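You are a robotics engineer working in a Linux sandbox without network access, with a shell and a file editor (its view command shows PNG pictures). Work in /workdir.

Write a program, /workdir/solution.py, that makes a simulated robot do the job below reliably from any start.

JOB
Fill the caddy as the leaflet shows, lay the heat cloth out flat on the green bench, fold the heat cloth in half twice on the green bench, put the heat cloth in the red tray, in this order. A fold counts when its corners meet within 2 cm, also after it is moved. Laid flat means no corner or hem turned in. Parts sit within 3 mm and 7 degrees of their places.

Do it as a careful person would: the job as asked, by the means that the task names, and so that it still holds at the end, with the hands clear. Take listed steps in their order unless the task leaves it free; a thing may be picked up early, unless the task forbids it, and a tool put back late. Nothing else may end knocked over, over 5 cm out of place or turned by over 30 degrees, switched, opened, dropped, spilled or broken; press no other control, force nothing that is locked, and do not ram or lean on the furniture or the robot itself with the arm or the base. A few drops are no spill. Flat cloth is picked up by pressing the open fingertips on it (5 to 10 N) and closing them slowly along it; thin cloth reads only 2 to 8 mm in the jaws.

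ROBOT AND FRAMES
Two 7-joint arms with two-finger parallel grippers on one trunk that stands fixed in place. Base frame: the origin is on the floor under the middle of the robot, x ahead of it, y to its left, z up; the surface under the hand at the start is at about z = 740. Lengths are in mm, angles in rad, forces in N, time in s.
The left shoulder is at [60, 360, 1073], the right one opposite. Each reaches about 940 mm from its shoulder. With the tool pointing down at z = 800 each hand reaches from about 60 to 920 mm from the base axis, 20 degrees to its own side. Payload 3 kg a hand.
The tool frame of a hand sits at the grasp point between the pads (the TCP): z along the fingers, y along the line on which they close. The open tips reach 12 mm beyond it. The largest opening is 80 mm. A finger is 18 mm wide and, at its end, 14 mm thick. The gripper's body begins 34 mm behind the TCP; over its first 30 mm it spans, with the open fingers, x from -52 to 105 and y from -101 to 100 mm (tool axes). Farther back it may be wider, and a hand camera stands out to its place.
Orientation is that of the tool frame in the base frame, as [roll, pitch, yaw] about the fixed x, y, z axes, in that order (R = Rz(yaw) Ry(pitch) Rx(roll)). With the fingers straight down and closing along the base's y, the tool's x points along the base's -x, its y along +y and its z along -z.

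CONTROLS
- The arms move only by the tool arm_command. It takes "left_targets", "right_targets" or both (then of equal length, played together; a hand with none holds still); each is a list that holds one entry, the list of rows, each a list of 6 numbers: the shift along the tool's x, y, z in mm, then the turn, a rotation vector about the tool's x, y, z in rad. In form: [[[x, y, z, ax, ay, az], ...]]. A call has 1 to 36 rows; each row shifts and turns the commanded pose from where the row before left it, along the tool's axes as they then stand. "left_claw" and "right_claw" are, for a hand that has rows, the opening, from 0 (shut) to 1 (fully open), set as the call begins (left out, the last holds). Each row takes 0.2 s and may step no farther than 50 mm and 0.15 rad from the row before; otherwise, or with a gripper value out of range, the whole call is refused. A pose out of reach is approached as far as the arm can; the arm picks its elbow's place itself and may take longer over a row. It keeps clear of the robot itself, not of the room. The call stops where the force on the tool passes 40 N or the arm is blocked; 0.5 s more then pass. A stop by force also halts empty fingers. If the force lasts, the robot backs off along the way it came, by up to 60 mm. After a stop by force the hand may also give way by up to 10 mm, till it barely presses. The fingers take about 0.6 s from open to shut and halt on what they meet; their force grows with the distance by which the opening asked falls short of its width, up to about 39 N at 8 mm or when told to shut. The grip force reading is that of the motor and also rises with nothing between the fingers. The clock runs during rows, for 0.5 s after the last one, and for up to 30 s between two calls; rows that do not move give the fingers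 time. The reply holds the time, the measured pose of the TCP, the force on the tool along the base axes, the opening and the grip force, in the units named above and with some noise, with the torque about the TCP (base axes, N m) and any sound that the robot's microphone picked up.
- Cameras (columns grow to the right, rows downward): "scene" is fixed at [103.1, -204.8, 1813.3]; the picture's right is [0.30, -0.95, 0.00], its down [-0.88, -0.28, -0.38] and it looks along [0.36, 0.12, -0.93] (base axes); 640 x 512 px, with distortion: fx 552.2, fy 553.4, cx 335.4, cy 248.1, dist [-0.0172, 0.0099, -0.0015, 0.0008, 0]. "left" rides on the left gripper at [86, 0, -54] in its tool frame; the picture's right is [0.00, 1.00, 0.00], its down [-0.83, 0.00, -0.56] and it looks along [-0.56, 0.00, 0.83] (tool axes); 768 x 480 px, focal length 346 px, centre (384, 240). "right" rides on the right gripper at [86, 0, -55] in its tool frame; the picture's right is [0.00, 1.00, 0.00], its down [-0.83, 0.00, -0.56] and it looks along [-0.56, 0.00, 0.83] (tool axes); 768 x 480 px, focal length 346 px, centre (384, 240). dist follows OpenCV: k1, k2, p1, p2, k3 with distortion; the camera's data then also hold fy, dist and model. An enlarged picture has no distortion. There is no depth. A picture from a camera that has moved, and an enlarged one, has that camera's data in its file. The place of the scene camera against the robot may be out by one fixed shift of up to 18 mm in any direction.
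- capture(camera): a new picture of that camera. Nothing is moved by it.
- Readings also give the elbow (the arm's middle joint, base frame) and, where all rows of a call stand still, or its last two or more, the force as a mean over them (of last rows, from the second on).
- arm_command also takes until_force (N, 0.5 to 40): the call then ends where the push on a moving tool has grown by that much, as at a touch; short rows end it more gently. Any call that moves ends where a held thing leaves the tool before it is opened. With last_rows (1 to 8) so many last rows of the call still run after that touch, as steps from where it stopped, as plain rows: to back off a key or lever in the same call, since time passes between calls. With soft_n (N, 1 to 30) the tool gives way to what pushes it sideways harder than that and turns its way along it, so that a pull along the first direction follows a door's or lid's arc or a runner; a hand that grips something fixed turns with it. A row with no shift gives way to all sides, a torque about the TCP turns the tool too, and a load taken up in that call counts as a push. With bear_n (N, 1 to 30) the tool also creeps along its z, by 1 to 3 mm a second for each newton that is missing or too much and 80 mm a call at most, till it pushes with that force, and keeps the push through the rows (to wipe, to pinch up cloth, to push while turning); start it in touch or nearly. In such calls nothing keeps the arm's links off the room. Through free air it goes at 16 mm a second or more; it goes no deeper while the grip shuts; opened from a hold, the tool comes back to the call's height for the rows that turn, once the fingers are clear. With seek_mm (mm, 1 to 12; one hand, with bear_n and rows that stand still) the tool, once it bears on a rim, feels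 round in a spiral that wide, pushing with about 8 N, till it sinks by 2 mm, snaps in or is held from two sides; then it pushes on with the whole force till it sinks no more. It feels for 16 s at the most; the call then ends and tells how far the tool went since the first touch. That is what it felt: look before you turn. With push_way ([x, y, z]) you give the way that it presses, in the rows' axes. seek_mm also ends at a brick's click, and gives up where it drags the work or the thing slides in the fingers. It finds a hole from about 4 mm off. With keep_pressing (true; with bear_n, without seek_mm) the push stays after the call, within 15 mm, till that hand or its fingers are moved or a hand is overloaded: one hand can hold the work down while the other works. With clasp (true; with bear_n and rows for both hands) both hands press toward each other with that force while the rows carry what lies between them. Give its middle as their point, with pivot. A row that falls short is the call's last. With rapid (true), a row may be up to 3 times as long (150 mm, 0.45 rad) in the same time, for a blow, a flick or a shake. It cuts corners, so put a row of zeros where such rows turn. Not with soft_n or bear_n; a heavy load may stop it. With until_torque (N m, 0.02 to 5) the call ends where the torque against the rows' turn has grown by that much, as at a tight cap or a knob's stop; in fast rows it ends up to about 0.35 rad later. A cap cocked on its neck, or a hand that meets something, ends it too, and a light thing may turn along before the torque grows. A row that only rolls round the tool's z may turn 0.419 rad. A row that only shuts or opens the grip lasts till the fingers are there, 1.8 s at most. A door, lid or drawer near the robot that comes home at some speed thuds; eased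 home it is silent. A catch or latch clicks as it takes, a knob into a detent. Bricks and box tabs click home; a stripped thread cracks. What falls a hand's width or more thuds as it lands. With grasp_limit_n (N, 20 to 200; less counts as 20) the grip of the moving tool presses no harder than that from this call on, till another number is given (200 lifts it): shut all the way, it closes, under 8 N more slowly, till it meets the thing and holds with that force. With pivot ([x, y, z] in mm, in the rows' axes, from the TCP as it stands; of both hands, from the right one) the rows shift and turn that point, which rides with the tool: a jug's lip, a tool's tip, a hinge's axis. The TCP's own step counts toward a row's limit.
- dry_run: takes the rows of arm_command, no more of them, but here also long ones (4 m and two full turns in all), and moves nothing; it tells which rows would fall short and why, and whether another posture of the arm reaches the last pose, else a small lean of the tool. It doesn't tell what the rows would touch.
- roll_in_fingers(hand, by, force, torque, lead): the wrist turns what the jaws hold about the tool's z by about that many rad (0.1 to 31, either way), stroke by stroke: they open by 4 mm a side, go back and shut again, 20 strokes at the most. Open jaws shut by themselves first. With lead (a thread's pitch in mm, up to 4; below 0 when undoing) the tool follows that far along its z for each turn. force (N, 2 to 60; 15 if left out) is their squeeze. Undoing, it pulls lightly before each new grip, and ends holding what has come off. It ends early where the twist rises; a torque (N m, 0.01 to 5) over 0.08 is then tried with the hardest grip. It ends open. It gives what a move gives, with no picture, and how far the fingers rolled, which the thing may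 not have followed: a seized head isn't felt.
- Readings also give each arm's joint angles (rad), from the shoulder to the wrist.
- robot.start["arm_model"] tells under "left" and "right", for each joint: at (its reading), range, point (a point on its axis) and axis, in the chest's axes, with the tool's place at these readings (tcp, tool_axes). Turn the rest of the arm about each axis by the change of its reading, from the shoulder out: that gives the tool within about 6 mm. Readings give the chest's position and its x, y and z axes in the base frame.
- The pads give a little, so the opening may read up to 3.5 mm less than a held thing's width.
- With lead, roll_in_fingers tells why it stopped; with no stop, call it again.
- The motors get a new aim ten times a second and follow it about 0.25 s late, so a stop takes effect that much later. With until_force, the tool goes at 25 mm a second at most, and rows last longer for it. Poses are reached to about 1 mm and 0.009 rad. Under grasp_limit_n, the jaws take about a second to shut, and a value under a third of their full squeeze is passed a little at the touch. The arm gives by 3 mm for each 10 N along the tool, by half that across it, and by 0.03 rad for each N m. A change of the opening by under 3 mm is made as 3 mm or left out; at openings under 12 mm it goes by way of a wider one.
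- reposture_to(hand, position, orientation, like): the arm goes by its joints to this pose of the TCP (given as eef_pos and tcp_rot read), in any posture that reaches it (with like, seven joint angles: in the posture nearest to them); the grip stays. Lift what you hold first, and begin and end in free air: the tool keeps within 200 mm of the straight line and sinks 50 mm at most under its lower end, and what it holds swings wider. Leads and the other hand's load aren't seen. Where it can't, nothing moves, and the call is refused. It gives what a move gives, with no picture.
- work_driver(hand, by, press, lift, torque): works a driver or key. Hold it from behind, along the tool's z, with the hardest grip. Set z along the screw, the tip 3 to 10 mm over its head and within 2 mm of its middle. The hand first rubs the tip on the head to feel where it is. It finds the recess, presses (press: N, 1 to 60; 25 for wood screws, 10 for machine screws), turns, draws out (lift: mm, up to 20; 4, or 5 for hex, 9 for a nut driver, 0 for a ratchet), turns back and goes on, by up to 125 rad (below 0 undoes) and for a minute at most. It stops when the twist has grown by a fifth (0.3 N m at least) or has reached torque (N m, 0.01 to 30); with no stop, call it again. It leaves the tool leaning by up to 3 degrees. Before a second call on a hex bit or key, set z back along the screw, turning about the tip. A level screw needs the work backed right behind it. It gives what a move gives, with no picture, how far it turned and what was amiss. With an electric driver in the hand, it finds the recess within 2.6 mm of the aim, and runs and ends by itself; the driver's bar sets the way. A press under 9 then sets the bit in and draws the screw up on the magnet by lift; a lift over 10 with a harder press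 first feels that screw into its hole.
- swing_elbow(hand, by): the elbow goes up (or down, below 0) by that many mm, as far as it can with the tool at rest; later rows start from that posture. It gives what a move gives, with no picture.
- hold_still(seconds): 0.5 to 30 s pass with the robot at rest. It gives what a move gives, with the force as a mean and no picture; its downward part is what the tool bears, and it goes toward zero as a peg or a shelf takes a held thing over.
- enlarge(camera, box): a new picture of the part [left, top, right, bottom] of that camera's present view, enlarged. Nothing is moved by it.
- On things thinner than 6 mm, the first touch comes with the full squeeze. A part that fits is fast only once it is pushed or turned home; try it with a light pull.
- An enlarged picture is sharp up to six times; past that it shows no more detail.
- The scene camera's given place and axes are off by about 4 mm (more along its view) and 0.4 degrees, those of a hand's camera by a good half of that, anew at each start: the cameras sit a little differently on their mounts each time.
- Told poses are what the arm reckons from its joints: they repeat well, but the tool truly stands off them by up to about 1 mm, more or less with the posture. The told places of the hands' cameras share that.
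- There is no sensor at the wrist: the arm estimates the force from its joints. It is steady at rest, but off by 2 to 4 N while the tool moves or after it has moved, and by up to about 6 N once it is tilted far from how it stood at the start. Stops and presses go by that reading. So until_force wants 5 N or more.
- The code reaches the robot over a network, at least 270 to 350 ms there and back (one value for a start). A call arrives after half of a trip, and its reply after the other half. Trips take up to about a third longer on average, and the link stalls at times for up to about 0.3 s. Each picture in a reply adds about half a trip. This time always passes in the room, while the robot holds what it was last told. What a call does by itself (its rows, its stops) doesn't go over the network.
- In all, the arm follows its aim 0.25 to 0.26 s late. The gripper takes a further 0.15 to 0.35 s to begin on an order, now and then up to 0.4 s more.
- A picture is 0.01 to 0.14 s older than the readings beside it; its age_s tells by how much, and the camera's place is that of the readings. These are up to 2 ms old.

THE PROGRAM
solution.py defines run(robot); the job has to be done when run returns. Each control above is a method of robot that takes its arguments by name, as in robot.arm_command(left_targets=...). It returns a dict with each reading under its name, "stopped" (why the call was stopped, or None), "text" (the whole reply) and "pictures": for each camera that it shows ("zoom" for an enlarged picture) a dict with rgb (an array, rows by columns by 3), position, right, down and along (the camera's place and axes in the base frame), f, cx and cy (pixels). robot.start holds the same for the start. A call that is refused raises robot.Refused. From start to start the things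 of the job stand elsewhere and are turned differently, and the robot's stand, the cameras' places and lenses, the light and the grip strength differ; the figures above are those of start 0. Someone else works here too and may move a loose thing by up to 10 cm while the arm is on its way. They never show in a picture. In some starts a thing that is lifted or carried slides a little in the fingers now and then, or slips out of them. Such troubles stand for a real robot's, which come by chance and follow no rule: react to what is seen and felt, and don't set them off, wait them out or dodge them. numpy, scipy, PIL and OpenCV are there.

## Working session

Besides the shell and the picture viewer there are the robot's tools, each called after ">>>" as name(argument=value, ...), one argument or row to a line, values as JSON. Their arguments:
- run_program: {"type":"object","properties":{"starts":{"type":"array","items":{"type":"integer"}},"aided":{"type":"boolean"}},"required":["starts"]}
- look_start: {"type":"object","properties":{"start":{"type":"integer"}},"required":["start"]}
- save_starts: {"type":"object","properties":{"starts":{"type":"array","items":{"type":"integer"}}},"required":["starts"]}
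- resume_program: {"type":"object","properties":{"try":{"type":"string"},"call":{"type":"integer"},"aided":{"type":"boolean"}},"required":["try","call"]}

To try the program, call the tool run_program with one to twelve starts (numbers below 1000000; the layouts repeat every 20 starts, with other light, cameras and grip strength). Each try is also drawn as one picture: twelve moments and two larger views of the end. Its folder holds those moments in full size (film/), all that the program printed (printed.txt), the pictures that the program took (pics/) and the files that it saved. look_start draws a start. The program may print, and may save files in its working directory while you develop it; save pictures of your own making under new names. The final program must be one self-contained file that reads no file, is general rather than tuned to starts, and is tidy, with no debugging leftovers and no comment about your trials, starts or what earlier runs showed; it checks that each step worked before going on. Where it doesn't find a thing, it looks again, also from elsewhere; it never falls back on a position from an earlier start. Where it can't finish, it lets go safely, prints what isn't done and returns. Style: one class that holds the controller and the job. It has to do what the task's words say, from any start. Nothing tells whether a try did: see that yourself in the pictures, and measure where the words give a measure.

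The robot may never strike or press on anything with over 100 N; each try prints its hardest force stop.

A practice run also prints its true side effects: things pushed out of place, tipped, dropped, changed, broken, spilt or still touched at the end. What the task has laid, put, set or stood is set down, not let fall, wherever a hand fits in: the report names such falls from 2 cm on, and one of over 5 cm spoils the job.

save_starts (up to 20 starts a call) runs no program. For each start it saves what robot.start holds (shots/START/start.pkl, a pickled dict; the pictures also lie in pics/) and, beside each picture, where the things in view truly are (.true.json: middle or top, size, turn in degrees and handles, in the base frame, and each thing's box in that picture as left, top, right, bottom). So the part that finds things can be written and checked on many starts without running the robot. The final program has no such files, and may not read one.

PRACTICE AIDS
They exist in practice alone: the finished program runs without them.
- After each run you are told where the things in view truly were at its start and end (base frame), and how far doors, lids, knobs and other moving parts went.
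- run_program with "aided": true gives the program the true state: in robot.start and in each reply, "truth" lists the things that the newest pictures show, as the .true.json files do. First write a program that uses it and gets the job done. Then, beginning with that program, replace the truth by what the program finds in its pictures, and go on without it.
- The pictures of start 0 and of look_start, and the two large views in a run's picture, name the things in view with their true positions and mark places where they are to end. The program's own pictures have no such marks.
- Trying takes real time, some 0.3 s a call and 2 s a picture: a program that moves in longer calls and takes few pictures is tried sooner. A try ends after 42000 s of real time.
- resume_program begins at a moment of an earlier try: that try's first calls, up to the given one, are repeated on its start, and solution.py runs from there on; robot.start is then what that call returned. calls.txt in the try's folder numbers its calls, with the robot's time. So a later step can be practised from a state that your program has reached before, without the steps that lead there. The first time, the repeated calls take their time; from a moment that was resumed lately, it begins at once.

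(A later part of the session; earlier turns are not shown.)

```bash
cd /workdir && cat src/70_fold.py
```

```text
    # ------------------------------------------------------------ folding the cloth

    def lay_folded(self, paths):
        """Lift the cloth, let it come to rest, and lay it down. False if it was lost or the way was barred."""
        for first, last, step, rest in ((None, -6, 15, 0), (-6, -4, 25, 4), (-4, -2, 35, 0), (-2, None, 18, 0)):
            arrived = self.move({hand: path[first:last] for hand, path in paths.items()}, step=step, rest=rest)
            self.note('folding', [self.width(h) for h in paths], self.truth())
            if last and not (arrived and all(map(self.has_cloth, paths))):
                self.put_cloth_down()
                return False
        return True

    def halve(self, cloth):
        """Make the first fold: lift the cloth by its middle line and lay the hanging halves down together.

        Gives the pose at which it was laid, which points at the crease, and the direction along the
        crease in which the upper layer has its sharper corner. None if it failed.
        """
        hands, corners = list(SHOULDERS), fit_quadrangle(cloth.outline)
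        plan = self.approach(halving_plans(find_middles(cloth)[0], self.free_room, self.obstacles()))
        self.show(cloth, plan, 'HALVE')
        if plan is None:
            self.relay(cloth, find_holds(cloth))
            return None
        place, paths = plan.place, plan.paths
        diagonal = turned(max(corners[:2] - corners[2:], key=norm), plan.turn - place[2])
        self.note('halve to', place, diagonal)
        if len(self.pinch(plan.poses, dict.fromkeys(hands, 4))) < 2:
            self.undo_pinch(plan.poses, 45)
            self.rise(hands)
            return None
        if not self.lay_folded({hand: path[:7] for hand, path in paths.items()}):
            return None
        self.grip(hands, 30, rows=2)
        self.move({hand: path[7] for hand, path in paths.items()}, step=5)
        self.grip(hands, 0, rows=2)
        self.move({hand: path[8:] for hand, path in paths.items()}, step=3, rest=2)
        self.note('ironed', [(self.pose(h)[2].round(1), self.force(h)) for h in hands], self.truth())
        self.rise(hands)
        return place, place[2] - 90 * np.sign(diagonal.prod())

    def quarter(self, cloth, crease, lead):
        """Make the second fold, with one hand at the first crease, where a pinch takes both layers.

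        It ends beside the tray's own place and points at it. Gives the plan, or None if it failed.
        """
        def room_at(cells):
            return np.minimum(self.free_room(cells), gap(box(self.tray_home, (-115, -115), (115, 115)), cells))

        middle, inward = side_toward(cloth, crease)
        lead = bearing(across(inward) * np.sign(across(inward) @ heading(lead)))
        area = np.vstack([turned(ring(CLOTH / 4, 24, square=True)[0], 45), (0, 0), (-160, 0), (-190, 0)])
        places = resting_places(room_at, area, self.tray_home[2] - np.array([75, 60, 90, 45, 105, 30, 120]),
                                placed((80, 285), self.tray_home))
        plan = self.approach(quartering_plans(middle, inward, lead, places, self.obstacles()))
        self.show(cloth, plan, 'QUARTER')
        if plan is None:
            return None
        hand, = plan.poses
        self.note('quarter to', plan.place, 'lead', lead, hand, plan.poses[hand], plan.paths[hand][-1])
        for nearer, force in ((0, 7), (4, 9), (7, 7)):
            poses = {hand: plan.poses[hand] - np.r_[inward * nearer, 0, 0, 0, 0]}
            if self.pinch(poses, {hand: 10}, force) and 3.0 < self.width(hand) < 6.5:
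                break
            self.undo_pinch(poses, 42)
        else:
            self.rise([hand])
            return None
        if not self.lay_folded({hand: plan.paths[hand][:8]}):
            return None
        self.move({hand: plan.paths[hand][8:]}, step=4, rest=3)
        self.release([hand], 18)
        self.note('quartered', self.truth())
        return plan

    def is_folded(self, cloth, length, slack):
        """Whether the cloth is a neat rectangle of half its width and a length, with some slack for loose creases."""
        corners, tips, _ = find_corners(cloth)
        sides = np.sort(norm(np.roll(corners, -1, 0) - corners))
        self.note('FOLDED', length, sides, norm(tips - corners), [height_near(cloth, t - w * 8, 8, 50) for t, w in zip(tips, _)], self.truth())
        self.show(cloth, None, f'{sides.round()}')
        excess = sides - np.repeat((CLOTH / 2, length), 2)
        return excess.min() > -12 and excess.max() < slack and norm(tips - corners).max() < 16

    def stow(self, cloth, angle, twist):
        """Take the folded cloth by the fin at its closed corner, and draw it over the rim into the tray."""
        corners = fit_quadrangle(cloth.outline)
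        corner, outward = corners[(corners @ heading(angle)).argmax()], -side_toward(cloth, angle + twist)[1]
        angle = bearing(outward) - twist
        foot = corner - heading(angle - twist) * 19 - outward * 14
        self.note('fin', foot, 'corner', corner, 'angle', angle)
        plans = []
        for turn in range(-450, 451, 180):
            grip = tool_pose(foot, BENCH + 17.5, bearing(outward) + turn)
            path = stowing_path(grip, angle, self.tray)
            plans.append(Record(poses={'right': grip + np.r_[outward * 12, -1.5, 0, 0, 0]}, paths={'right': path}, grip=grip,
                                pinches={'right': Record(place=foot, along=bearing(outward) + 90, opening=36)},
                                cost=strain('right', path).max() + 0.3 * np.abs(path[:, 3] - 45).max()))
        plan = self.approach(sorted(plans, key=lambda plan: plan.cost)[:2])
        self.show(cloth, plan, 'STOW')
        if plan is None:
            return False
        pose, path = plan.poses['right'], plan.paths['right']
        if self.move({'right': pose + (0, 0, 25, 0, 0, 0)}, step=20) and self.move({'right': pose}, step=5, rest=2):
            for opening, back in ((24, 5), (13, 10)):
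                self.move({'right': pose - np.r_[outward * back, 0, 0, 0, 0]}, step=3, opening=opening, rest=1)
            self.move({'right': plan.grip}, step=3, rest=1)
            self.grip(['right'], 0, rows=2)
            self.note('fin held', self.width('right'), self.truth())
        drawn = (self.has_cloth('right') and self.width('right') > 3.1 and self.move({'right': path[:-1]}, step=16)
                 and self.has_cloth('right') and self.move({'right': path[-1]}, step=6, rest=1))
        self.note('drawn', drawn, self.width('right'), self.truth(), path[-1])
        self.release(['right'], 18)
        return drawn

    def slide_tray(self, goal):
        """Push the tray sideways to a place, by its left wall, with the open fingers."""
        shift = turned(goal[:2] - self.tray[:2], -self.tray[2])[1]
        if abs(shift) < 15:
            return
        way = np.sign(shift)
        start, end, clear = (tool_pose(placed((0, 113 - 11 * way + y), self.tray), BENCH + 26, self.tray[2] + 90)
                             for y in (-20 * way, shift, shift - 8 * way))
        self.park('left')
        self.reach('right', raised(start, 830), 950, 70)
        if self.move({'right': start}, step=5, until_force=10):
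            self.move({'right': [end, clear]}, step=8)
        self.rise(['right'])
        self.see_tray()
        self.note('tray', self.tray, goal)

    def make_room(self):
        """Choose where to spread the cloth; if the bench is crowded, slide the tray aside for a while."""
        if work_square(self.free_room, self.obstacles())[1] < 32:
            self.slide_tray(placed((0, -90), self.tray_home))
        self.square, room = work_square(self.free_room, self.obstacles())
        self.note('square', self.square, room, self.tray)

    def fold_and_stow(self, cloth):
        """Fold the flat cloth twice and put it in the tray. False as soon as a step has gone wrong."""
        halved = self.halve(cloth)
        if halved is None:
            return False
        place, lead = halved
        cloth = self.see_cloth(place[:2])
        plan = self.is_folded(cloth, CLOTH, 18) and self.quarter(cloth, place[2], lead)
        if not plan:
            cloth = self.see_cloth(place[:2])
            self.unfold(cloth, place[2] + 180)
            return False
        place, angle = plan.place[:2], plan.place[2]
        self.slide_tray(self.tray_home)
        cloth = self.see_cloth(place)
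        if not self.is_folded(cloth, CLOTH / 2, 25):
            self.unfold(cloth, angle + 180)
            return False
        if not self.stow(cloth, angle, plan.twist):
            return False
        self.see_tray()
        cloth = self.see_cloth(self.tray[:2])
        return self.is_folded(cloth, CLOTH / 2, 25) and np.abs(turned(cloth.outline - self.tray[:2], -self.tray[2])).max() < 118

    def tidy_cloth(self):
        """Spread the cloth, fold it twice and put it in the tray. After a mishap, spread it anew."""
        self.see_tray()
        for hand in SHOULDERS:
            self.align_camera(hand)
        self.see_tray()
        self.tray_home = self.tray
        for attempt in range(5):
            self.note('ATTEMPT', attempt)
            self.make_room()
            cloth = self.spread_cloth(24)
            save_state(self)
            if self.fold_and_stow(cloth):
                return
        raise Unfinished('the cloth is not folded and in the tray')

    def clear_hands(self):
        """Set down whatever is still held, bring the tray back to its place, and take the hands away."""
        if self.square is not None:
            self.put_cloth_down()
            self.slide_tray(self.tray_home)
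        for hand in SHOULDERS:
            self.park(hand)
```

```bash
cd /workdir && cat src/60_cloth.py
```

```text
    # ------------------------------------------------------------ handling the cloth

    def free_room(self, cells):
        """How far places are from the things on the bench and from its edge."""
        return np.minimum(self.room_at(cells), -gap(self.bench, cells))

    def spot_cloth(self):
        """The rough place of the cloth, from wide views."""
        cells = grid((150, -700), (1000, 700), 5)
        views = [self.look_from(place, 1230) for place in ((520, 150), (520, -80))]
        for view, thing in product(views, self.things()):
            hide(view, thing)
        mask = largest(heap(views, cells) & (gap(self.bench, cells) < -10))
        return cells[mask].mean(0) if mask.any() else self.tray[:2]

    def see_tray(self):
        """Measure the tray's place again, with the right camera."""
        views = [self.look_from(self.tray[:2] + shift, 1230, hand='right') for shift in ((30, 250), (30, 0))]
        self.cameras['right'].cast = views[0].cast = views[1].cast = colour_cast(views)
        self.tray = find_tray(views, find_bench(views))

    def align_camera(self, hand):
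        """Correct the place of a hand's camera, by looking down at the bench both ways round."""
        place = (SHOULDERS[hand][:2] + (420, 0)) * (1, 0.45)
        yaw = bearing(place - SHOULDERS[hand][:2])
        views = [self.look_from(place, 1230, 34, yaw + turn, hand=hand) for turn in (90, -90)]
        shift = mounting_shift(views, grid(place - 300, place + 300, 1.5))
        self.note('aligned', hand, shift)
        self.cameras[hand].error[:2] += shift

    def see_cloth(self, place):
        """The cloth from three places above it. Follows it if it is not where it was expected."""
        for _ in range(4):
            hand, yaw = ('left', 70) if norm(place - self.tray[:2]) > 170 else ('right', -70)
            views = [self.look_from(place + turned(offset, yaw), 1230, pitch, yaw, at(place, BENCH), 255, hand)
                     for *offset, pitch in ((150, -115, 46), (150, 115, 46), (20, 0, 34))]
            for view, thing in product(views, self.things()):
                hide(view, thing)
            cells = grid(place - 260, place + 260, 1.25)
            cloth = find_cloth(views, cells, gap(self.bench, cells) < -3)
            self.note('cloth', cloth and (cloth.centre, cloth.share))
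            if cloth is None:
                place = self.spot_cloth()
                continue
            cloth.views = views
            middle = (cloth.outline.min(0) + cloth.outline.max(0)) / 2
            if norm(middle - place) < 20 or norm(cloth.outline - place).max() < 250:
                break
            place = middle
        if cloth is None:
            raise Unfinished('the cloth was not found')
        return cloth

    def has_cloth(self, hand):
        return 0.9 < self.width(hand) < 13

    def approach(self, plans):
        """Bring the open hands over the pinches of the first plan that the arms can follow, and give it."""
        for hand in SHOULDERS:
            self.park(hand)
        for plan in plans:
            paths = {hand: self.way(hand, self.pose(hand), raised(pose, 880), 960) for hand, pose in plan.poses.items()}
            onward = getattr(plan, 'paths', plan.poses)
            if self.can_follow({hand: np.vstack([paths[hand], pose, onward[hand]]) for hand, pose in plan.poses.items()}):
                if self.move(paths, opening={hand: pinch.opening for hand, pinch in plan.pinches.items()}, rest=1):
                    return plan
                for hand in SHOULDERS:
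                    self.park(hand)
        return None

    def touch(self, poses, heights):
        """Lower hands over the cloth's heights to their poses on the bench, the last bit slowly."""
        def above(rises):
            return {hand: [pose + (0, 0, rise, 0, 0, 0) for rise in rises(hand)] for hand, pose in poses.items()}

        if not self.move(above(lambda hand: [8 + heights[hand]]), step=15):
            return False
        self.move(above(lambda hand: [4, 2.8, 1.8, 0.8, 0, -0.6, -1.2]), step=4, until_force=25)
        return True

    def pinch(self, poses, heights, force=7):
        """Raise a ridge of cloth between the pressed fingertips, ease off and shut them on it.

        Gives the hands that then hold it.
        """
        if not self.touch(poses, heights):
            return []
        self.grip(poses, None, rows=3, bear_n=force)
        pressed = {hand: self.pose(hand) for hand in poses}
        self.grip(poses, np.clip(0.42 * min(map(self.width, poses)), 14, 20), rows=2, bear_n=force)
        rise = 2.0 if self.readings['stopped'] else 2 + 0.3 * force  # a stop takes the give out of the arms
        self.move({hand: pose + (0, 0, rise, 0, 0, 0) for hand, pose in pressed.items()}, step=4, rest=2)
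        for _ in range(2):
            self.grip(poses, 0, rows=2)
            self.note('pinch', [(h, self.pose(h)[2].round(1), self.width(h), self.readings[h + '_finger_force']) for h in pressed])
            if min(self.readings[hand + '_finger_force'] for hand in poses) > 10:
                break
        return [hand for hand in poses if self.has_cloth(hand)]

    def undo_pinch(self, poses, opening):
        """Open the fingers and lift them a little. A ridge that they held is drawn flat again."""
        holding = {hand: pose for hand, pose in poses.items() if self.has_cloth(hand)}
        if holding:
            self.grip(holding, 14, rows=2)
            self.touch(holding, dict.fromkeys(holding, 0))
            self.grip(holding, None, rows=3, bear_n=7)
            self.grip(holding, opening, rows=2, bear_n=7)
        self.move({hand: self.pose(hand) + (0, 0, 20, 0, 0, 0) for hand in poses}, step=6)
        self.grip(poses, opening, rows=3)

    def release(self, hands, opening=36):
        """Let go of the cloth and rise from it slowly."""
        self.grip(hands, opening, rows=2)
        self.rise(hands)

    def rise(self, hands):
        self.move({hand: [self.pose(hand) + (0, 0, 15, 0, 0, 0)] for hand in hands}, step=5)
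        self.move({hand: [raised(self.pose(hand), 900)] for hand in hands}, step=22)

    def line(self):
        """The middle between the hands, the direction square to the line that joins them, and their distance."""
        left, right = self.pose('left'), self.pose('right')
        return (left + right)[:2] / 2, bearing(left - right) - 90, norm((left - right)[:2])

    def swing(self, stations, **options):
        """Lead both hands, facing each other, through stations (x, y, height, direction, distance)."""
        middle, angle, span = self.line()
        stations = np.vstack([np.r_[middle, self.pose('left')[2], angle, span], stations])
        paths = {hand: [] for hand in SHOULDERS}
        for index, (start, end) in enumerate(zip(stations, stations[1:])):
            count = int(max(norm(end[:3] - start[:3]) / 90, abs(end[3] - start[3]) / 15)) + 1
            for share in np.arange(1, count + 1) / count:
                for hand, pose in facing(start + (end - start) * share).items():
                    if index == 0:
                        pose[3:] += (1 - share) * (self.pose(hand) - facing(start)[hand])[3:]
                    paths[hand].append(pose)
        return self.move(paths, **options)

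    def lay_with_both(self, way, flip):
        """Lift the cloth by two points, stretch it, and lay it on the work square along a way (1 or -1)."""
        middle, angle, span = self.line()
        span = min(span, max(span - 20, 150))
        if not self.move({hand: raised(self.pose(hand), max(860, self.pose(hand)[2])) for hand in SHOULDERS}, step=22):
            return
        x, y, turn = self.square
        self.swing([(*(middle + (x, y)) / 2, 1050, angle, span), (x, y, HANG, turn, span)], rest=1)
        self.note('hanging', self.line(), [(self.width(h), self.force(h)) for h in SHOULDERS])
        if not all(map(self.has_cloth, SHOULDERS)):
            return
        loose = self.swing([(x, y, HANG, turn, CLOTH - 2 * INSET + 8)], step=2.5, until_force=6)
        span = self.line()[2] - (0 if loose else 12)
        self.note('taut', span, [(self.width(h), self.force(h)) for h in SHOULDERS])
        if not all(map(self.has_cloth, SHOULDERS)):
            return
        ahead = heading(turn) * way
        hem = across(ahead) * np.linspace(-CLOTH / 2, CLOTH / 2, 11)[:, None]
        for reach in range(125 if flip else 147, 0, -12):
            end = self.square[:2] + ahead * reach
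            run = next((run for run in range(380, 330, -10) if self.room_at(end - ahead * run + hem).min() > 5), 330)
            paths = {hand: laying_path(hand, pose[:2], pose[3], -ahead * run, 1075, self.obstacles())
                     for hand, pose in facing((*end, HANG, turn, span)).items()}
            if all(path is not None for path in paths.values()):
                self.note('lay', way, reach, run)
                if self.swing([(*(end - ahead * run), HANG - 15, turn, span)], step=30):
                    self.lay(paths)
                return

    def lay(self, paths):
        """Let the hanging cloth come to rest at the start of the paths, lay it down along them, and let go."""
        if (self.move({hand: path[0] for hand, path in paths.items()}, step=30, rest=3)
                and self.move({hand: path[1:-1] for hand, path in paths.items()})):
            self.move({hand: path[-1] for hand, path in paths.items()}, step=10)
            self.note('laid', [self.width(h) for h in paths])
            self.release(list(paths))

    def lay_with_one(self, hand):
        """Lift the cloth by one point and lay it along a diagonal of the work square."""
        self.park(OTHER[hand])
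        side, now = 1 if hand == 'left' else -1, self.pose(hand)
        paths = (laying_path(hand, self.square[:2] + heading(angle) * reach, angle, -400 * heading(angle), 1200, self.obstacles())
                 for reach in range(190, 0, -15) for angle in self.square[2] + side * np.array([45, -45]))
        path = next((path for path in paths if path is not None), None)
        if path is None:
            raise Unfinished('there is no room to lay the cloth out')
        self.move({hand: raised(now, max(860, now[2]))}, step=22)
        self.move({hand: [air_pose(hand, (now[:2] + self.square[:2]) / 2, 1100, now[3]),
                          air_pose(hand, self.square[:2], 1200, path[0, 3])]})
        self.lay({hand: path})

    def put_cloth_down(self):
        """If the cloth is still held, lay it out with one hand."""
        holding = list(filter(self.has_cloth, SHOULDERS))
        if holding:
            self.grip(holding[1:] or [OTHER[holding[0]]], 50, rows=2)
            self.lay_with_one(holding[0])

    def rub(self, cloth, spots, way, pinned):
        """Lead shut fingertips along a track over the cloth."""
        plan = self.approach(rubbing_plans(cloth, spots, way, pinned, self.obstacles()))
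        if plan is None:
            return
        self.show(cloth, plan, 'rub')
        if self.touch(plan.poses, dict.fromkeys(plan.poses, 4)):
            self.move({plan.hand: plan.track}, step=6)
        self.rise(plan.poses)
        self.note('rubbed', self.truth())
        return plan

    def relay(self, cloth, holds, flip=False):
        """Take the cloth by one or two of its holds and lay it out, turned over if asked.

        Gives the pinches by which it was held, or None if it was left as it lay, since one missed.
        """
        for hold in holds:
            hold.worth *= 0.6 ** sum(norm(hold.place - spot) < 45 for spot in self.avoided)
        plan = self.approach(spreading_plans(cloth, holds, self.obstacles()))
        if plan is None:
            raise Unfinished('the cloth is out of reach')
        self.show(cloth, plan, ('FLIP ' if flip else '') + ' '.join(f'{p.kind[:2]}{p.worth:.1f}' for h, p in sorted(plan.pinches.items())))
        self.note('kinds', {hand: pinch.kind for hand, pinch in plan.pinches.items()})
        hands = self.pinch(plan.poses, {hand: 0.6 * height_near(cloth, pose[:2], 25) for hand, pose in plan.poses.items()})
        if len(hands) < len(plan.poses) and not (hands and len(self.avoided) > 3):
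            self.avoided += [pinch.place for hand, pinch in plan.pinches.items() if hand not in hands]
            self.undo_pinch(plan.poses, 36)
            self.rise(plan.poses)
            return None
        if len(hands) == 2:
            middle, angle, _ = self.line()
            self.lay_with_both(1 if ((middle - cloth.centre) @ heading(angle) > 0) != flip else -1, flip)
        self.put_cloth_down()
        self.avoided = [self.pose(hand)[:2] for hand in hands if plan.pinches[hand].kind == 'hem']
        return plan.pinches

    def unfold(self, cloth, outward):
        """Open a fold that went wrong, by the top layer's corners that lie in a direction."""
        self.make_room()
        self.relay(cloth, [hold for hold in find_holds(cloth) if (hold.place - cloth.centre) @ heading(outward) > 55])

    def spread_cloth(self, rounds=30):
        """Lay the cloth out and rub it smooth till it lies flat.

        It is held by ever better holds, and at last by two corners. What rubbing does not open then
        is turned in underneath; for that the cloth is laid the other side up.
        """
        def tries(flaw):
            return sum(norm(flaw.place - old.place) < 30 and flaw.way @ old.way > 0.5
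                       and max(flaw.lack, flaw.height) > 0.7 * max(old.lack, old.height) for old in rubbed)

        place, rubbed, hung = self.spot_cloth(), [], 0
        for _ in range(rounds):
            cloth = self.see_cloth(place)
            place, flaws = cloth.centre, find_flaws(cloth)
            self.note('flaws', [(f.place.round(), round(f.lack), round(f.height), round(f.thickness), 'T' * bool(f.tent), tries(f)) for f in flaws])
            nearly = cloth.share > 0.8 and all(flaw.lack < 75 for flaw in flaws)
            flaw = min(flaws, key=tries, default=None)
            if nearly and flaw and tries(flaw) < 2 and len(rubbed) < 6 and (hung or all(each.lack < 20 for each in flaws)):
                self.rub(cloth, smoothing(flaw, tries(flaw)), flaw.way, pinned=True)
                rubbed.append(flaw)
            elif nearly and all(flaw.lack < 13 and flaw.height < 20 for flaw in flaws):
                self.show(cloth, None, 'FLAT')
                return cloth
            else:
                flip = nearly and hung > 0 and (hung > 1 or max(flaws, key=lambda flaw: flaw.lack).height < 12)
                pinches = self.relay(cloth, find_holds(cloth), flip)
                if pinches:
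                    wide = len(pinches) == 2 and norm(pinches['left'].place - pinches['right'].place) > 265
                    place, rubbed, hung = self.square[:2], [], 1 if flip else hung + (wide or nearly)
        raise Unfinished('the cloth could not be laid flat')
```

```bash
cd /workdir && cat src/35_cloth_plans.py src/20_hand.py
```

```text
# ---------------------------------------------------------------- planning for the cloth
# A pinch has a place, an opening, and the direction along which it raises a ridge of cloth.

FINGERTIP = np.array([0.0, 0.0, 12.0])
HANG = 1120.0   # height from which the cloth hangs free
INSET = 15.0    # how far from a side of the cloth the fingers take it


def hem_pinch(cloth, hold, side):
    """The pinch that takes a hold by its hem ahead (side 1) or back (-1). It is worth more on flat cloth.

    One fingertip stands on the bench, and the other draws the hem up against it.
    """
    hem = hold.hems[int(side < 0)]
    inward = across(hem) * side
    place = hold.place + hem * (hold.angle < 125) * (INSET + max(90 - hold.angle, 0) / 3) + inward * 16
    under = place + grid((-7, -7), (8, 30), 7).reshape(-1, 2) @ [hem, inward]
    heights = np.where(value_at(cloth, cloth.mask, under) > 0.5, value_at(cloth, cloth.heights, under), 25)
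    return Record(place=place, along=bearing(hem), opening=36, roll=2.0 * side, kind='corner' if hold.angle < 125 else 'hem',
                  worth=hold.worth * np.interp(np.percentile(heights, 70), (5, 12, 25), (1, 0.7, 0.3)))


def hand_points(pose):
    """Points on the bulky parts of a hand."""
    body = [(x, y, -z) for x in (-27, 27) for y in range(-100, 101, 25) for z in (35, 100)]
    rest = [(x, 0, -z) for x in (-52, 106) for z in (48, 100)] + [(*point, -180) for point in ring(58, 12)[0]]
    return pose[:3] + orientation(pose).apply(body + rest)


def bench_poses(hand, place, yaw, roll, opening, points):
    """The poses with the fingertips on the bench that are in reach and clear, best first, with their costs."""
    poses = np.array([
        pose_with(FINGERTIP, at(place, BENCH + np.abs(np.sin(np.radians([pitch, roll]))) @ (9, opening / 2 + 12)),
                  tool_pose(place, 0, yaw, pitch, roll)) for pitch in (0, -8, 8, -16, 16, -24, 24, 32)])
    poses = poses[np.maximum(strain(hand, poses), strain(hand, raised(poses, 900))) < 0]
    rooms = clearance(poses, opening, points[norm(points[:, :2] - place) < 300], closing=True) if len(poses) else []
    return sorted(((pose, 0.25 * abs(pose[4]) + 0.7 * max(15 - room, 0))
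                   for pose, room in zip(poses, rooms) if room > 5), key=lambda each: each[1])


def bench_pose(*arguments):
    """The best of these poses, or None, with its cost."""
    return next(iter(bench_poses(*arguments)), (None, np.inf))


def air_pose(hand, place, height, yaw, wish=(0, 0)):
    """A pose in the air, with its pitch and roll as near to a wish as the arm's reach allows."""
    leans = sorted(product(range(-40, 41, 10), repeat=2), key=lambda lean: np.hypot(*lean))
    poses = np.array([tool_pose(place, height, yaw, *np.add(wish, lean)) for lean in leans])
    return poses[np.maximum(strain(hand, poses), 0).argmin()]


def room_along(path, opening, points):
    """How near the hand comes to any of the points on its way through the poses."""
    return clearance(np.linspace(path[:-1], path[1:], 8).reshape(-1, 6), opening, points).min()


def laying_path(hand, place, yaw, back, height, points):
    """The slanting way on which a hand lays hanging cloth down at a place, or None if it has no room."""
    for end, _ in bench_poses(hand, place, yaw, 0, 40, points):
        path = np.array([air_pose(hand, place + back * share, 765 + (height - 765) * share, yaw, end[4:])
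                         for share in (1, 0.75, 0.5, 0.25)]
                        + [end + np.r_[10 * unit(back), 13, 0, 0, 0], end + (0, 0, 5, 0, 0, 0)])
        if room_along(np.vstack([path, raised(end, 900)]), 36, points) > 10:
            return path
    return None


def facing(station):
    """The poses of hands that face each other at a station: (x, y, height, direction, distance)."""
    x, y, height, angle, span = station
    return {hand: air_pose(hand, (x, y) - heading(angle + yaw) * span / 2, height, angle + yaw)
            for hand, yaw in OUTWARD.items()}


def pinch_plans(pinches, points):
    """Ways to make one or two pinches, best first: the pose of each hand, its pinch, and a cost."""
    plans = []
    for hands in (['left', 'right'], ['right', 'left']):
        held = dict(zip(hands, pinches))
        options = []
        for hand, pinch in held.items():
            other = held.get(OTHER[hand])
            line = bearing(other.place - pinch.place) if other else pinch.along
            natural = OUTWARD[hand] + wrap(line - OUTWARD[hand]) + wrap(pinch.along - line)
            options.append([
                [(pose, cost + 0.08 * abs(turn) * bool(other) + 4 * (wrap(line - OUTWARD[hand] + 20) / 90) ** 2)
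                 for pose, cost in bench_poses(hand, pinch.place, natural + turn, pinch.roll * (-1 if turn else 1),
                                               pinch.opening, points)] for turn in (0, -180, 180)])
        for leans in product(*options):
            for choice in sorted(product(*leans), key=lambda choice: sum(cost for _, cost in choice)):
                poses, costs = zip(*choice)
                if len(poses) == 1 or clearance(poses[0], 80, hand_points(poses[1]))[0] > 20:
                    plans.append(Record(poses=dict(zip(hands, poses)), pinches=held, cost=sum(costs)))
                    break
    return sorted(plans, key=lambda plan: plan.cost)


def spreading_plans(cloth, holds, points):
    """Ways to take the cloth by two holds that seem to be on one hem, or else by one hold, best first."""
    firsts, seconds = ([(hold, hem_pinch(cloth, hold, side)) for hold in holds] for side in (1, -1))
    choices = [(pinch.worth - 1, [pinch]) for _, pinch in firsts + seconds]
    for (first, one), (second, other) in product(firsts, seconds):
        hem, span = (second.along - first.along) % (2.0 * len(cloth.outline)), norm(second.place - first.place)
        if hem < CLOTH + 50 and norm(other.place - one.place) > 135:
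            choices.append((one.worth + other.worth + np.interp(hem / span, (1.3, 1.8), (0.8, 0))
                            + np.interp(span, (150, 230, 305, 318, 342, 360), (0, 0.2, 0.25, 0.45, 0.45, -0.4)), [one, other]))
    choices.sort(key=lambda choice: -choice[0])
    for first in range(0, len(choices), 8):
        plans = [(plan.cost - 70 * worth, plan) for worth, pinches in choices[first:first + 8]
                 for plan in pinch_plans(pinches, points)[:3]]
        yield from (plan for _, plan in sorted(plans, key=lambda each: each[0])[:6])


def pats(spots, between):
    """Stations (ahead, rise) at which shut fingertips press down gently, with their rise in between."""
    return [(spot, rise) for spot in spots for rise in (between, 4, 2.8, 1.8, 0.9, 0, 0, 0, 2, between)]


def track(place, way, stations):
    """The points, with their heights over the bench, of stations (ahead, rise) from a place on."""
    return np.array([np.r_[place + way * ahead, rise] for ahead, rise in stations])


def smoothing(flaw, tries):
    """The track of shut fingertips that mends a flaw.

    A tent is only pressed, or it would roll under. What is turned in on top opens under a light stroke, and
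    its crease is pressed. A pleat that this has not opened is pulled out.
    """
    if flaw.tent and flaw.lack < 15:
        stations = pats((-22, -11), flaw.height + 5)
    elif tries and flaw.lack > 12:
        stations = pats([-20], 12)[:-2] + [(min(flaw.lack, 40) - 18, 0)]
    else:
        creases = [spot for spot in (-24, -15, -6, 3, 12) if min(flaw.lack, 20) - 30 < spot < flaw.lack - 3]
        stations = [(-flaw.lack - 28, 3.2)] + pats(creases, 3.2) + [(flaw.lack + 14, 3.2)]
    return track(flaw.place, flaw.way, stations)


def rubbing_plans(cloth, spots, way, pinned, points):
    """Ways to lead shut fingertips along a track, best first. If asked, the other hand pins the cloth."""
    inside = cloth.cells[grown(cloth.mask, -20)]
    pins = [(inside[norm(inside - spots[0, :2] + turned(way, turn) * distance).argmin()], abs(turn) / 5)
            for turn, distance in product((0, -35, 35), (170, 230))] if pinned else []
    plans = []
    for pin, cost in pins + [(None, 100)]:
        tips = [Record(place=spot, along=bearing(way * side), opening=0, roll=0.0, kind='rub')
                for spot, side in ((spots[-1, :2], -1), (pin, 1)) if spot is not None]
        for plan in pinch_plans(tips, points)[:3]:
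            plan.hand, *others = plan.poses
            plan.track = plan.poses[plan.hand] + np.pad(spots - at(spots[-1], 0), ((0, 0), (0, 3)))
            start = plan.poses[plan.hand] = plan.track[0] + (0, 0, 1.2, 0, 0, 0)
            plan.cost += cost
            if clearance(start, 0, points)[0] > 5 and all(
                    clearance(start, 0, hand_points(plan.poses[other]))[0] > 20 for other in others):
                plans.append(plan)
    return sorted(plans, key=lambda plan: plan.cost)


def halving_paths(poses, place):
    """Each hand's way to lift the cloth, lay it at a pose, and press the new crease forward and flat.

    The way down is shallow at first, so that the hems trail, and then drags the layers no more.
    """
    stations = [(-240, 196), (-240, 171), (-82, 110), (-38, 60), (-7, 20), (0, 7),
                (2, 26), (4, 18), (11, 13), (16, 8), (19, 2)]
    left, right = poses['left'], poses['right']
    middle, turn = (left + right)[:2] / 2, wrap(place[2] + 90 - bearing(left - right), 180)
    return {hand: np.array([pose + (0, 0, 196, 0, 0, 0)] + [
        np.r_[placed((65 + ahead, 0), place) + turned(pose[:2] - middle, turn), pose[2:] + (rise, turn, 0, 0)]
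        for ahead, rise in stations]) for hand, pose in poses.items()}


def halving_plans(middles, room_at, points):
    """Ways to pinch both ends of a middle line of the flat cloth and lay it folded at a place, best first."""
    area = np.vstack([ring(1.0, 40, square=True)[0], (0, 0)]) * (CLOTH / 4 + 45, CLOTH / 2) - (45, 0)
    plans = [plan for ends in (middles[::2], middles[1::2]) for plan in pinch_plans([
        Record(place=end + unit(other - end) * INSET, along=bearing(other - end), kind='fold', opening=45, roll=0.0)
        for end, other in (ends, ends[::-1])], points)]
    for plan in sorted(plans, key=lambda plan: plan.cost):
        facing_angle = bearing(plan.poses['left'] - plan.poses['right']) - 90
        angles = facing_angle + np.add.outer((0, -20, 20, -45, 45, -70, 70, 90), (0, 180)).ravel()
        ways = ((place, halving_paths(plan.poses, place)) for place in resting_places(room_at, area, angles, (500, -70)))
        free = ((place, paths) for place, paths in ways if all(
            strain(hand, path).max() < 0 and room_along(path[2:7], 40, points) > 10 for hand, path in paths.items()))
        for place, paths in islice(free, 4):
            yield Record(**vars(plan), place=place, paths=paths, turn=wrap(place[2] - facing_angle, 180))


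def quartering_plans(middle, inward, lead, places, points):
    """Ways to take a halved cloth by the middle of its crease and lay it at one of the places, best first.

    The hand leans by 45 degrees as it rises, so that the cloth hangs flat from that point, folded again,
    with all its corners lowest. It is laid along its diagonal; the half that leads comes to lie below.
    At last the hand turns back, which bends the held end of the new crease up into a fin.
    """
    stations = [(-290, 260), (-290, 232), (-112, 150), (-52, 82), (-10, 27), (0, 9)]
    bends = [(0, 8.4, 0.25), (0, 7.4, 0.5), (0, 6.4, 0.75), (0, 5.4, 1), (-3, 4.4, 1)]
    spot, twist, plans = middle + inward * 17, 45 * np.sign(across(heading(lead)) @ inward), []
    for hand, side, turns in product(SHOULDERS, (1, -1), (-360, 0, 360)):
        pinch = pose_with(FINGERTIP, at(spot, BENCH + 3.4), tool_pose(spot, 0, bearing(inward * side) + turns, -22 * side))
        lift = pinch + [np.r_[inward * 30, 120, 0, 10 * side, 0], np.r_[inward * 140, 265, 0, 45 * side, 0]]
        if strain(hand, np.vstack([pinch, raised(pinch, 900), lift])).max() > 0 or clearance(pinch, 42, points)[0] < 8:
            continue
        for (rank, place), turn in product(enumerate(places), (0, -360, 360)):
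            end, lean = placed((88, 0), place), np.r_[0, 0, 0, pinch[3] + wrap(place[2] - lead) + turn, 23 * side, 0]
            lay = [pose_with(FINGERTIP, at(end + heading(place[2]) * ahead, BENCH + 3 + rise), lean) for ahead, rise in stations]
            bend = [pose_with(FINGERTIP, at(end + heading(place[2] + twist) * ahead, BENCH + 3 + rise),
                              lean + np.r_[0, 0, 0, twist, -45 * side, 0] * share) for ahead, rise, share in bends]
            slack = -strain(hand, np.vstack([pinch, lift, lay, bend])).max()
            if slack > 0 and room_along(np.array(lay[1:] + bend[1::3]), 30, points) > 10:
                plans.append(Record(poses={hand: pinch}, paths={hand: np.vstack([lift, lay, bend])}, place=place, twist=twist,
                                    pinches={hand: Record(place=spot, along=bearing(inward), opening=42)},
                                    cost=rank + abs(lean[3] - pinch[3]) / 20 - min(slack, 30)))
                break
    return sorted(plans, key=lambda plan: plan.cost)


def stowing_path(grip, angle, tray):
    """The way on which a hand draws the folded cloth, whose diagonal has an angle, square into the tray.

    The cloth trails like a cart, and the hand turns with it. It never hangs, so its layers stay together.
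    """
    knots = np.repeat(grip[:2] + grid((-240, -240), (241, 241), 20).reshape(-1, 2), 4, 0)
    corners = tray[2] + np.resize([-135, -45, 45, 135], len(knots))
    shares = np.linspace(0, 1, 21)[:, None, None]
    points = (1 - shares) ** 2 * grip[:2] + 2 * shares * (1 - shares) * knots + shares ** 2 * (tray[:2] + heading(corners) * 80)
    steps, turns, skews = np.diff(points, axis=0), [0 * corners], []
    for step in steps:
        skews.append(wrap(bearing(step.T) - angle - turns[-1]))
        turns.append(turns[-1] + np.degrees(np.sin(np.radians(skews[-1])) * norm(step) / 150))
    rises = np.minimum(3 + norm(points - grip[:2]), 60)
    paths = grip + np.dstack([points - grip[:2], rises, turns, 0 * points])
    costs = (np.abs(wrap(angle + turns[-1] - corners)) + 0.15 * np.abs(skews).max(0) + 0.02 * norm(steps).sum(0)
             + np.maximum(strain('right', paths.reshape(-1, 6)), 0).reshape(rises.shape).max(0))
    path = paths[1:, costs.argmin()]
    return np.vstack([path, path[-1] + np.r_[heading(corners[costs.argmin()]) * 22, -54, 0, 0, 0]])


def resting_places(room_at, area, angles, wish):
    """Poses near a wish at which the points of an area have room, best first; early angles are liked better."""
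    centres = grid((310, -330), (800, 200), 20).reshape(-1, 2)
    found = []
    for rank, angle in enumerate(angles):
        room = room_at(centres[:, None] + turned(area, angle)).min(1)
        costs = 0.1 * norm(centres - wish) + 2 * rank + np.interp(room, (-200, 15, 35, 70), (700, 40, 8, 0))
        found += [(cost, np.append(centre, angle)) for cost, centre in zip(costs, centres)]
    return [pose for _, pose in sorted(found, key=lambda each: each[0])[:250]]


def work_square(room_at, points):
    """The pose at which the spread cloth has most room while both hands reach its corners, and that room."""
    centres = grid((330, -330), (800, 200), 10).reshape(-1, 2)
    area = np.vstack([ring(1.0, 56, square=True)[0], grid((-1, -1), (1.1, 1.1), 0.4).reshape(-1, 2)]) * CLOTH / 2
    spots = {hand: np.array([(-1, y), (1, y)]) * (CLOTH / 2 - INSET) for hand, y in (('left', 1), ('right', -1))}
    found = []
    for angle in range(-30, 31, 5):
        room = room_at(centres[:, None] + turned(area, angle)).min(1)
        cost = 0.2 * abs(angle) + np.interp(room, (-200, 15, 35, 70), (700, 25, 5, 0))
        for hand, corners in spots.items():
            level = norm(centres[:, None] + turned(corners, angle) - SHOULDERS[hand][:2])
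            cost += 0.15 * np.maximum(level.max(1) - 680, 0) + 0.15 * np.maximum(350 - level.min(1), 0)
        found += [(cost[index], np.append(centres[index], angle), room[index]) for index in np.argsort(cost)[:40]]

    def full_cost(candidate):
        cost, pose, _ = candidate
        return cost + sum(min(bench_pose(hand, place, OUTWARD[hand] + pose[2], 0, 40, points)[1], 40)
                          for hand, corners in spots.items() for place in placed(corners, pose))

    return min(sorted(found, key=lambda candidate: candidate[0])[:200], key=full_cost)[1:]


# ---------------------------------------------------------------- the hand and its ways
# A tool pose is (x, y, z, yaw, pitch, roll). With all angles zero the fingers point down, close
# along y, and the camera is on the robot's side. Pitch leans the wrist away from the camera.

DOWN = Rotation.from_euler('y', 180, degrees=True)
SHOULDERS = {'left': np.array([60.0, 360.0, 1073.0]), 'right': np.array([60.0, -360.0, 1073.0])}
OTHER = {'left': 'right', 'right': 'left'}
WRIST_REACH = (292.0, 768.0)
OUTWARD = {'left': -90.0, 'right': 90.0}  # yaws at which the hands face each other, cameras outward
LEAFLET_TOP = BENCH + 265
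CARRY = HOLE_FLOOR + TUBE.height + 28  # height at which the foot of a part clears all others


def orientation(poses):
    return Rotation.from_euler('ZYX', np.asarray(poses, float)[..., 3:], degrees=True) * DOWN


def tool_pose(place, height, yaw=0.0, pitch=0.0, roll=0.0):
    return np.array([place[0], place[1], height, yaw, pitch, roll], float)


def raised(poses, height):
    poses = np.array(poses, float)
    poses[..., 2] = height
    return poses


def pose_with(point, place, pose):
    """The pose, shifted so that a point of the tool's frame comes to a place."""
    return np.r_[place - orientation(pose).apply(point), pose[3:]]


def rows_between(poses):
    """The rows of a command that leads through the poses."""
    turns = orientation(poses)
    back = turns[:-1].inv()
    return np.hstack([back.apply(np.diff(poses[:, :3], axis=0)), (back * turns[1:]).as_rotvec()]).tolist()


def wrist_offset(hand, poses):
    """From the shoulder to the wrist."""
    return poses[..., :3] - 210 * orientation(poses).apply(UP) - SHOULDERS[hand]


def strain(hand, poses):
    """How far poses go beyond the arm's easy range, in mm of reach or degrees of twist."""
    offset = wrist_offset(hand, poses)
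    twist = (poses[..., 3] - bearing(offset.T)) * (1 if hand == 'left' else -1)
    return np.max([WRIST_REACH[0] - norm(offset), norm(offset) - WRIST_REACH[1], -200 - twist, twist - 110], 0)


def within_reach(hand, poses):
    """The poses, shifted toward or away from the shoulder as far as the arm needs it."""
    offset = wrist_offset(hand, poses)
    low, high = (np.sqrt(np.maximum(limit ** 2 - offset[:, 2] ** 2, 0)) for limit in WRIST_REACH)
    level = norm(offset[:, :2])
    poses = poses.copy()
    poses[:, :2] += unit(offset[:, :2]) * (np.clip(level, low, high) - level)[:, None]
    return poses


def clearance(poses, opening, points, closing=False):
    """For each pose, how near the hand comes to any of the points; negative where it covers one."""
    half, inner = opening / 2, -1e3 if closing else opening / 2
    boxes = np.array([  # spans along the tool's x, sideways from its middle, and behind the TCP
        (-9, 9, inner, half + 14, -12, 6), (-9, 9, inner, half + 17, 6, 12), (-9, 9, inner, half + 21, 12, 17),
        (-10, 10, inner, half + 26, 17, 35), (-21, 21, -1e3, 101, 34, 100), (-27, 27, -1e3, 101, 55, 100),
        (-52, 0, -1e3, 17, 44, 100), (0, 80, -1e3, 17, 69, 100), (75, 106, -1e3, 16, 49, 100),
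        (-58, 58, -1e3, 58, 100, 280)], np.float32)
    poses = np.atleast_2d(poses)
    nearest = np.full(len(poses), 60.0)
    for index, (pose, axes) in enumerate(zip(poses, orientation(poses).as_matrix())):
        local = ((points - pose[:3]) @ axes * (1, 1, -1)).astype(np.float32)
        local[:, 1] = np.abs(local[:, 1])
        local = local[(np.abs(local[:, :2]).max(1) < 150) & (local[:, 2] > -50), None]
        if len(local):
            outside = np.maximum(boxes[:, ::2] - local, local - boxes[:, 1::2])
            nearest[index] = (norm(np.maximum(outside, 0)) + np.minimum(outside.max(-1), 0)).min()
    return nearest


def part_points(name, pose, foot=BENCH):
    """Points on the surface of an upright part."""
    part = PARTS[name]
    rim = placed(ring(part.radius, 16, part.square)[0], pose)
    top = part.height if name in TUBE_COLOURS else part.band[1]
    layers = [at(rim, foot + height) for height in np.arange(top, 20, -9)]
    return np.vstack(layers + [at([pose] * 3, foot + np.linspace(top, part.height, 3))])


def caddy_points(pose):
    return at(placed(grid((-85, -55), (86, 56), 10).reshape(-1, 2), pose), CADDY_TOP)


def leaflet_points(pose):
    points = grid((0, -216), (193, 217), 12).reshape(-1, 2)
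    heights = np.interp(points[:, 0], (0, 136, 160, 193), (BENCH + 15, LEAFLET_TOP, LEAFLET_TOP, BENCH + 15))
    return at(placed(points, pose), heights)


def tray_points(pose):
    return at(placed(ring(115, 80, square=True)[0], pose), BENCH + 30)


def grip_options(name, pose, height, pitch, shift, opening, points):
    """The tool poses within reach that hold a standing part, with the room that each leaves."""
    yaws = pose[2] + np.arange(-450, 451, 90 if PARTS[name].square else 5)
    poses = np.column_stack([at(pose[:2] + heading(yaws) * shift, height), yaws, 0 * yaws + pitch, 0 * yaws])
    strains = np.maximum(strain('left', poses), strain('left', poses + (0, 0, 70, 0, 0, 0)))
    poses, strains = poses[strains < 0], strains[strains < 0]
    room = clearance(poses, opening, points[norm(points[:, :2] - pose[:2]) < 230]) if len(poses) else strains
    return poses, room, 0.02 * np.maximum(strains + 30, 0)


def plan_transfers(name, start, goal, floor, points):
    """Ways to take a part from one pose to another, best first.

    The hand keeps its lean, so that the part stays upright. A deep grip holds best; where neighbours
    leave no room for it, it is higher or off centre, or ends a little above the floor of the hole.
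    """
    part = PARTS[name]
    shifts, drops = ((0, -4, 4), (0, 6, 12, 16) if floor > BENCH else (0,)) if part.square else ((0,), (0,))
    plans = []
    for grip, pitch, shift, drop in product(part.grips, range(-30, 31, 10), shifts, drops):
        base = 0.15 * (grip - part.grips[0]) + max(0.04 * pitch, -0.08 * pitch) + 0.2 * abs(shift) + 0.13 * drop
        if len(plans) >= 8 and base > sorted(plan.cost for plan in plans)[7]:
            continue
        picks, pick_room, pick_cost = grip_options(name, start, BENCH + grip, pitch, shift,
                                                   2 * part.radius + 14, points)
        places, room, cost = grip_options(name, goal, floor + drop + grip, pitch, shift, 2 * part.radius + 3, points)
        pick_cost = pick_cost + 0.06 * np.maximum(12 - pick_room, 0) ** 2 + 1e3 * (pick_room < 2)
        cost = cost + 0.25 * np.maximum(3 - room, 0) ** 2 + 1e3 * (room < -4)
        costs = base + pick_cost[:, None] + cost + 0.003 * np.abs(picks[:, 3:4] - places[:, 3])
        if costs.size and costs.min() < 1e3:
            pick, place = np.unravel_index(costs.argmin(), costs.shape)
            plans.append(Record(pick=picks[pick], place=places[place], shift=shift, drop=drop, cost=costs.min(),
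                                room=(pick_room[pick], room[place]), carry=CARRY + grip))
    return sorted(plans, key=lambda plan: plan.cost)[:8]


def plan_rightings(name, pose, points):
    """Ways to grip a part that lies, best first, each with the pitch at which the hand sets it down.

    A hand that leans far enough can stand the part up; the arm does that best with a lean to its side.
    Otherwise it only takes the part to a better place.
    """
    part = PARTS[name]
    middle, plans = part.band[1] / 2, []
    for turn, pitch, share in product(range(-540, 541, 180), (-27, -14, 0, 15, 30, 50), (0.45, 0.6, 0.75)):
        place = placed((2 * middle * share - middle, 0), pose)
        pick = tool_pose(place, BENCH + 17 - 2 * (pitch == 0), pose[2] + turn, pitch)
        upright = pitch == (-27 if turn % 360 else 50) and 2 * middle * share > 36
        askew = abs(pick[3] - bearing(place - SHOULDERS['left'][:2]) + 60)
        if strain('left', raised([pick] * 2, (pick[2], 960))).max() > 0 or (abs(pitch) > 20 and askew > 80):
            continue
        room = clearance(pick, 2 * part.radius + 16, points)[0]
        if room > 2:
            foot = at(placed((-middle, 0), pose), BENCH + part.radius) if upright else at(place, BENCH)
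            plans.append(Record(pick=pick, foot=foot, upright=upright,
                                pitch=pitch + upright * (90 if turn % 360 else -90),
                                cost=0.1 * abs(2 * middle * share - 65) + 0.02 * askew - min(room, 12) - 8 * upright))
    return sorted(plans, key=lambda plan: plan.cost)[:8]
```

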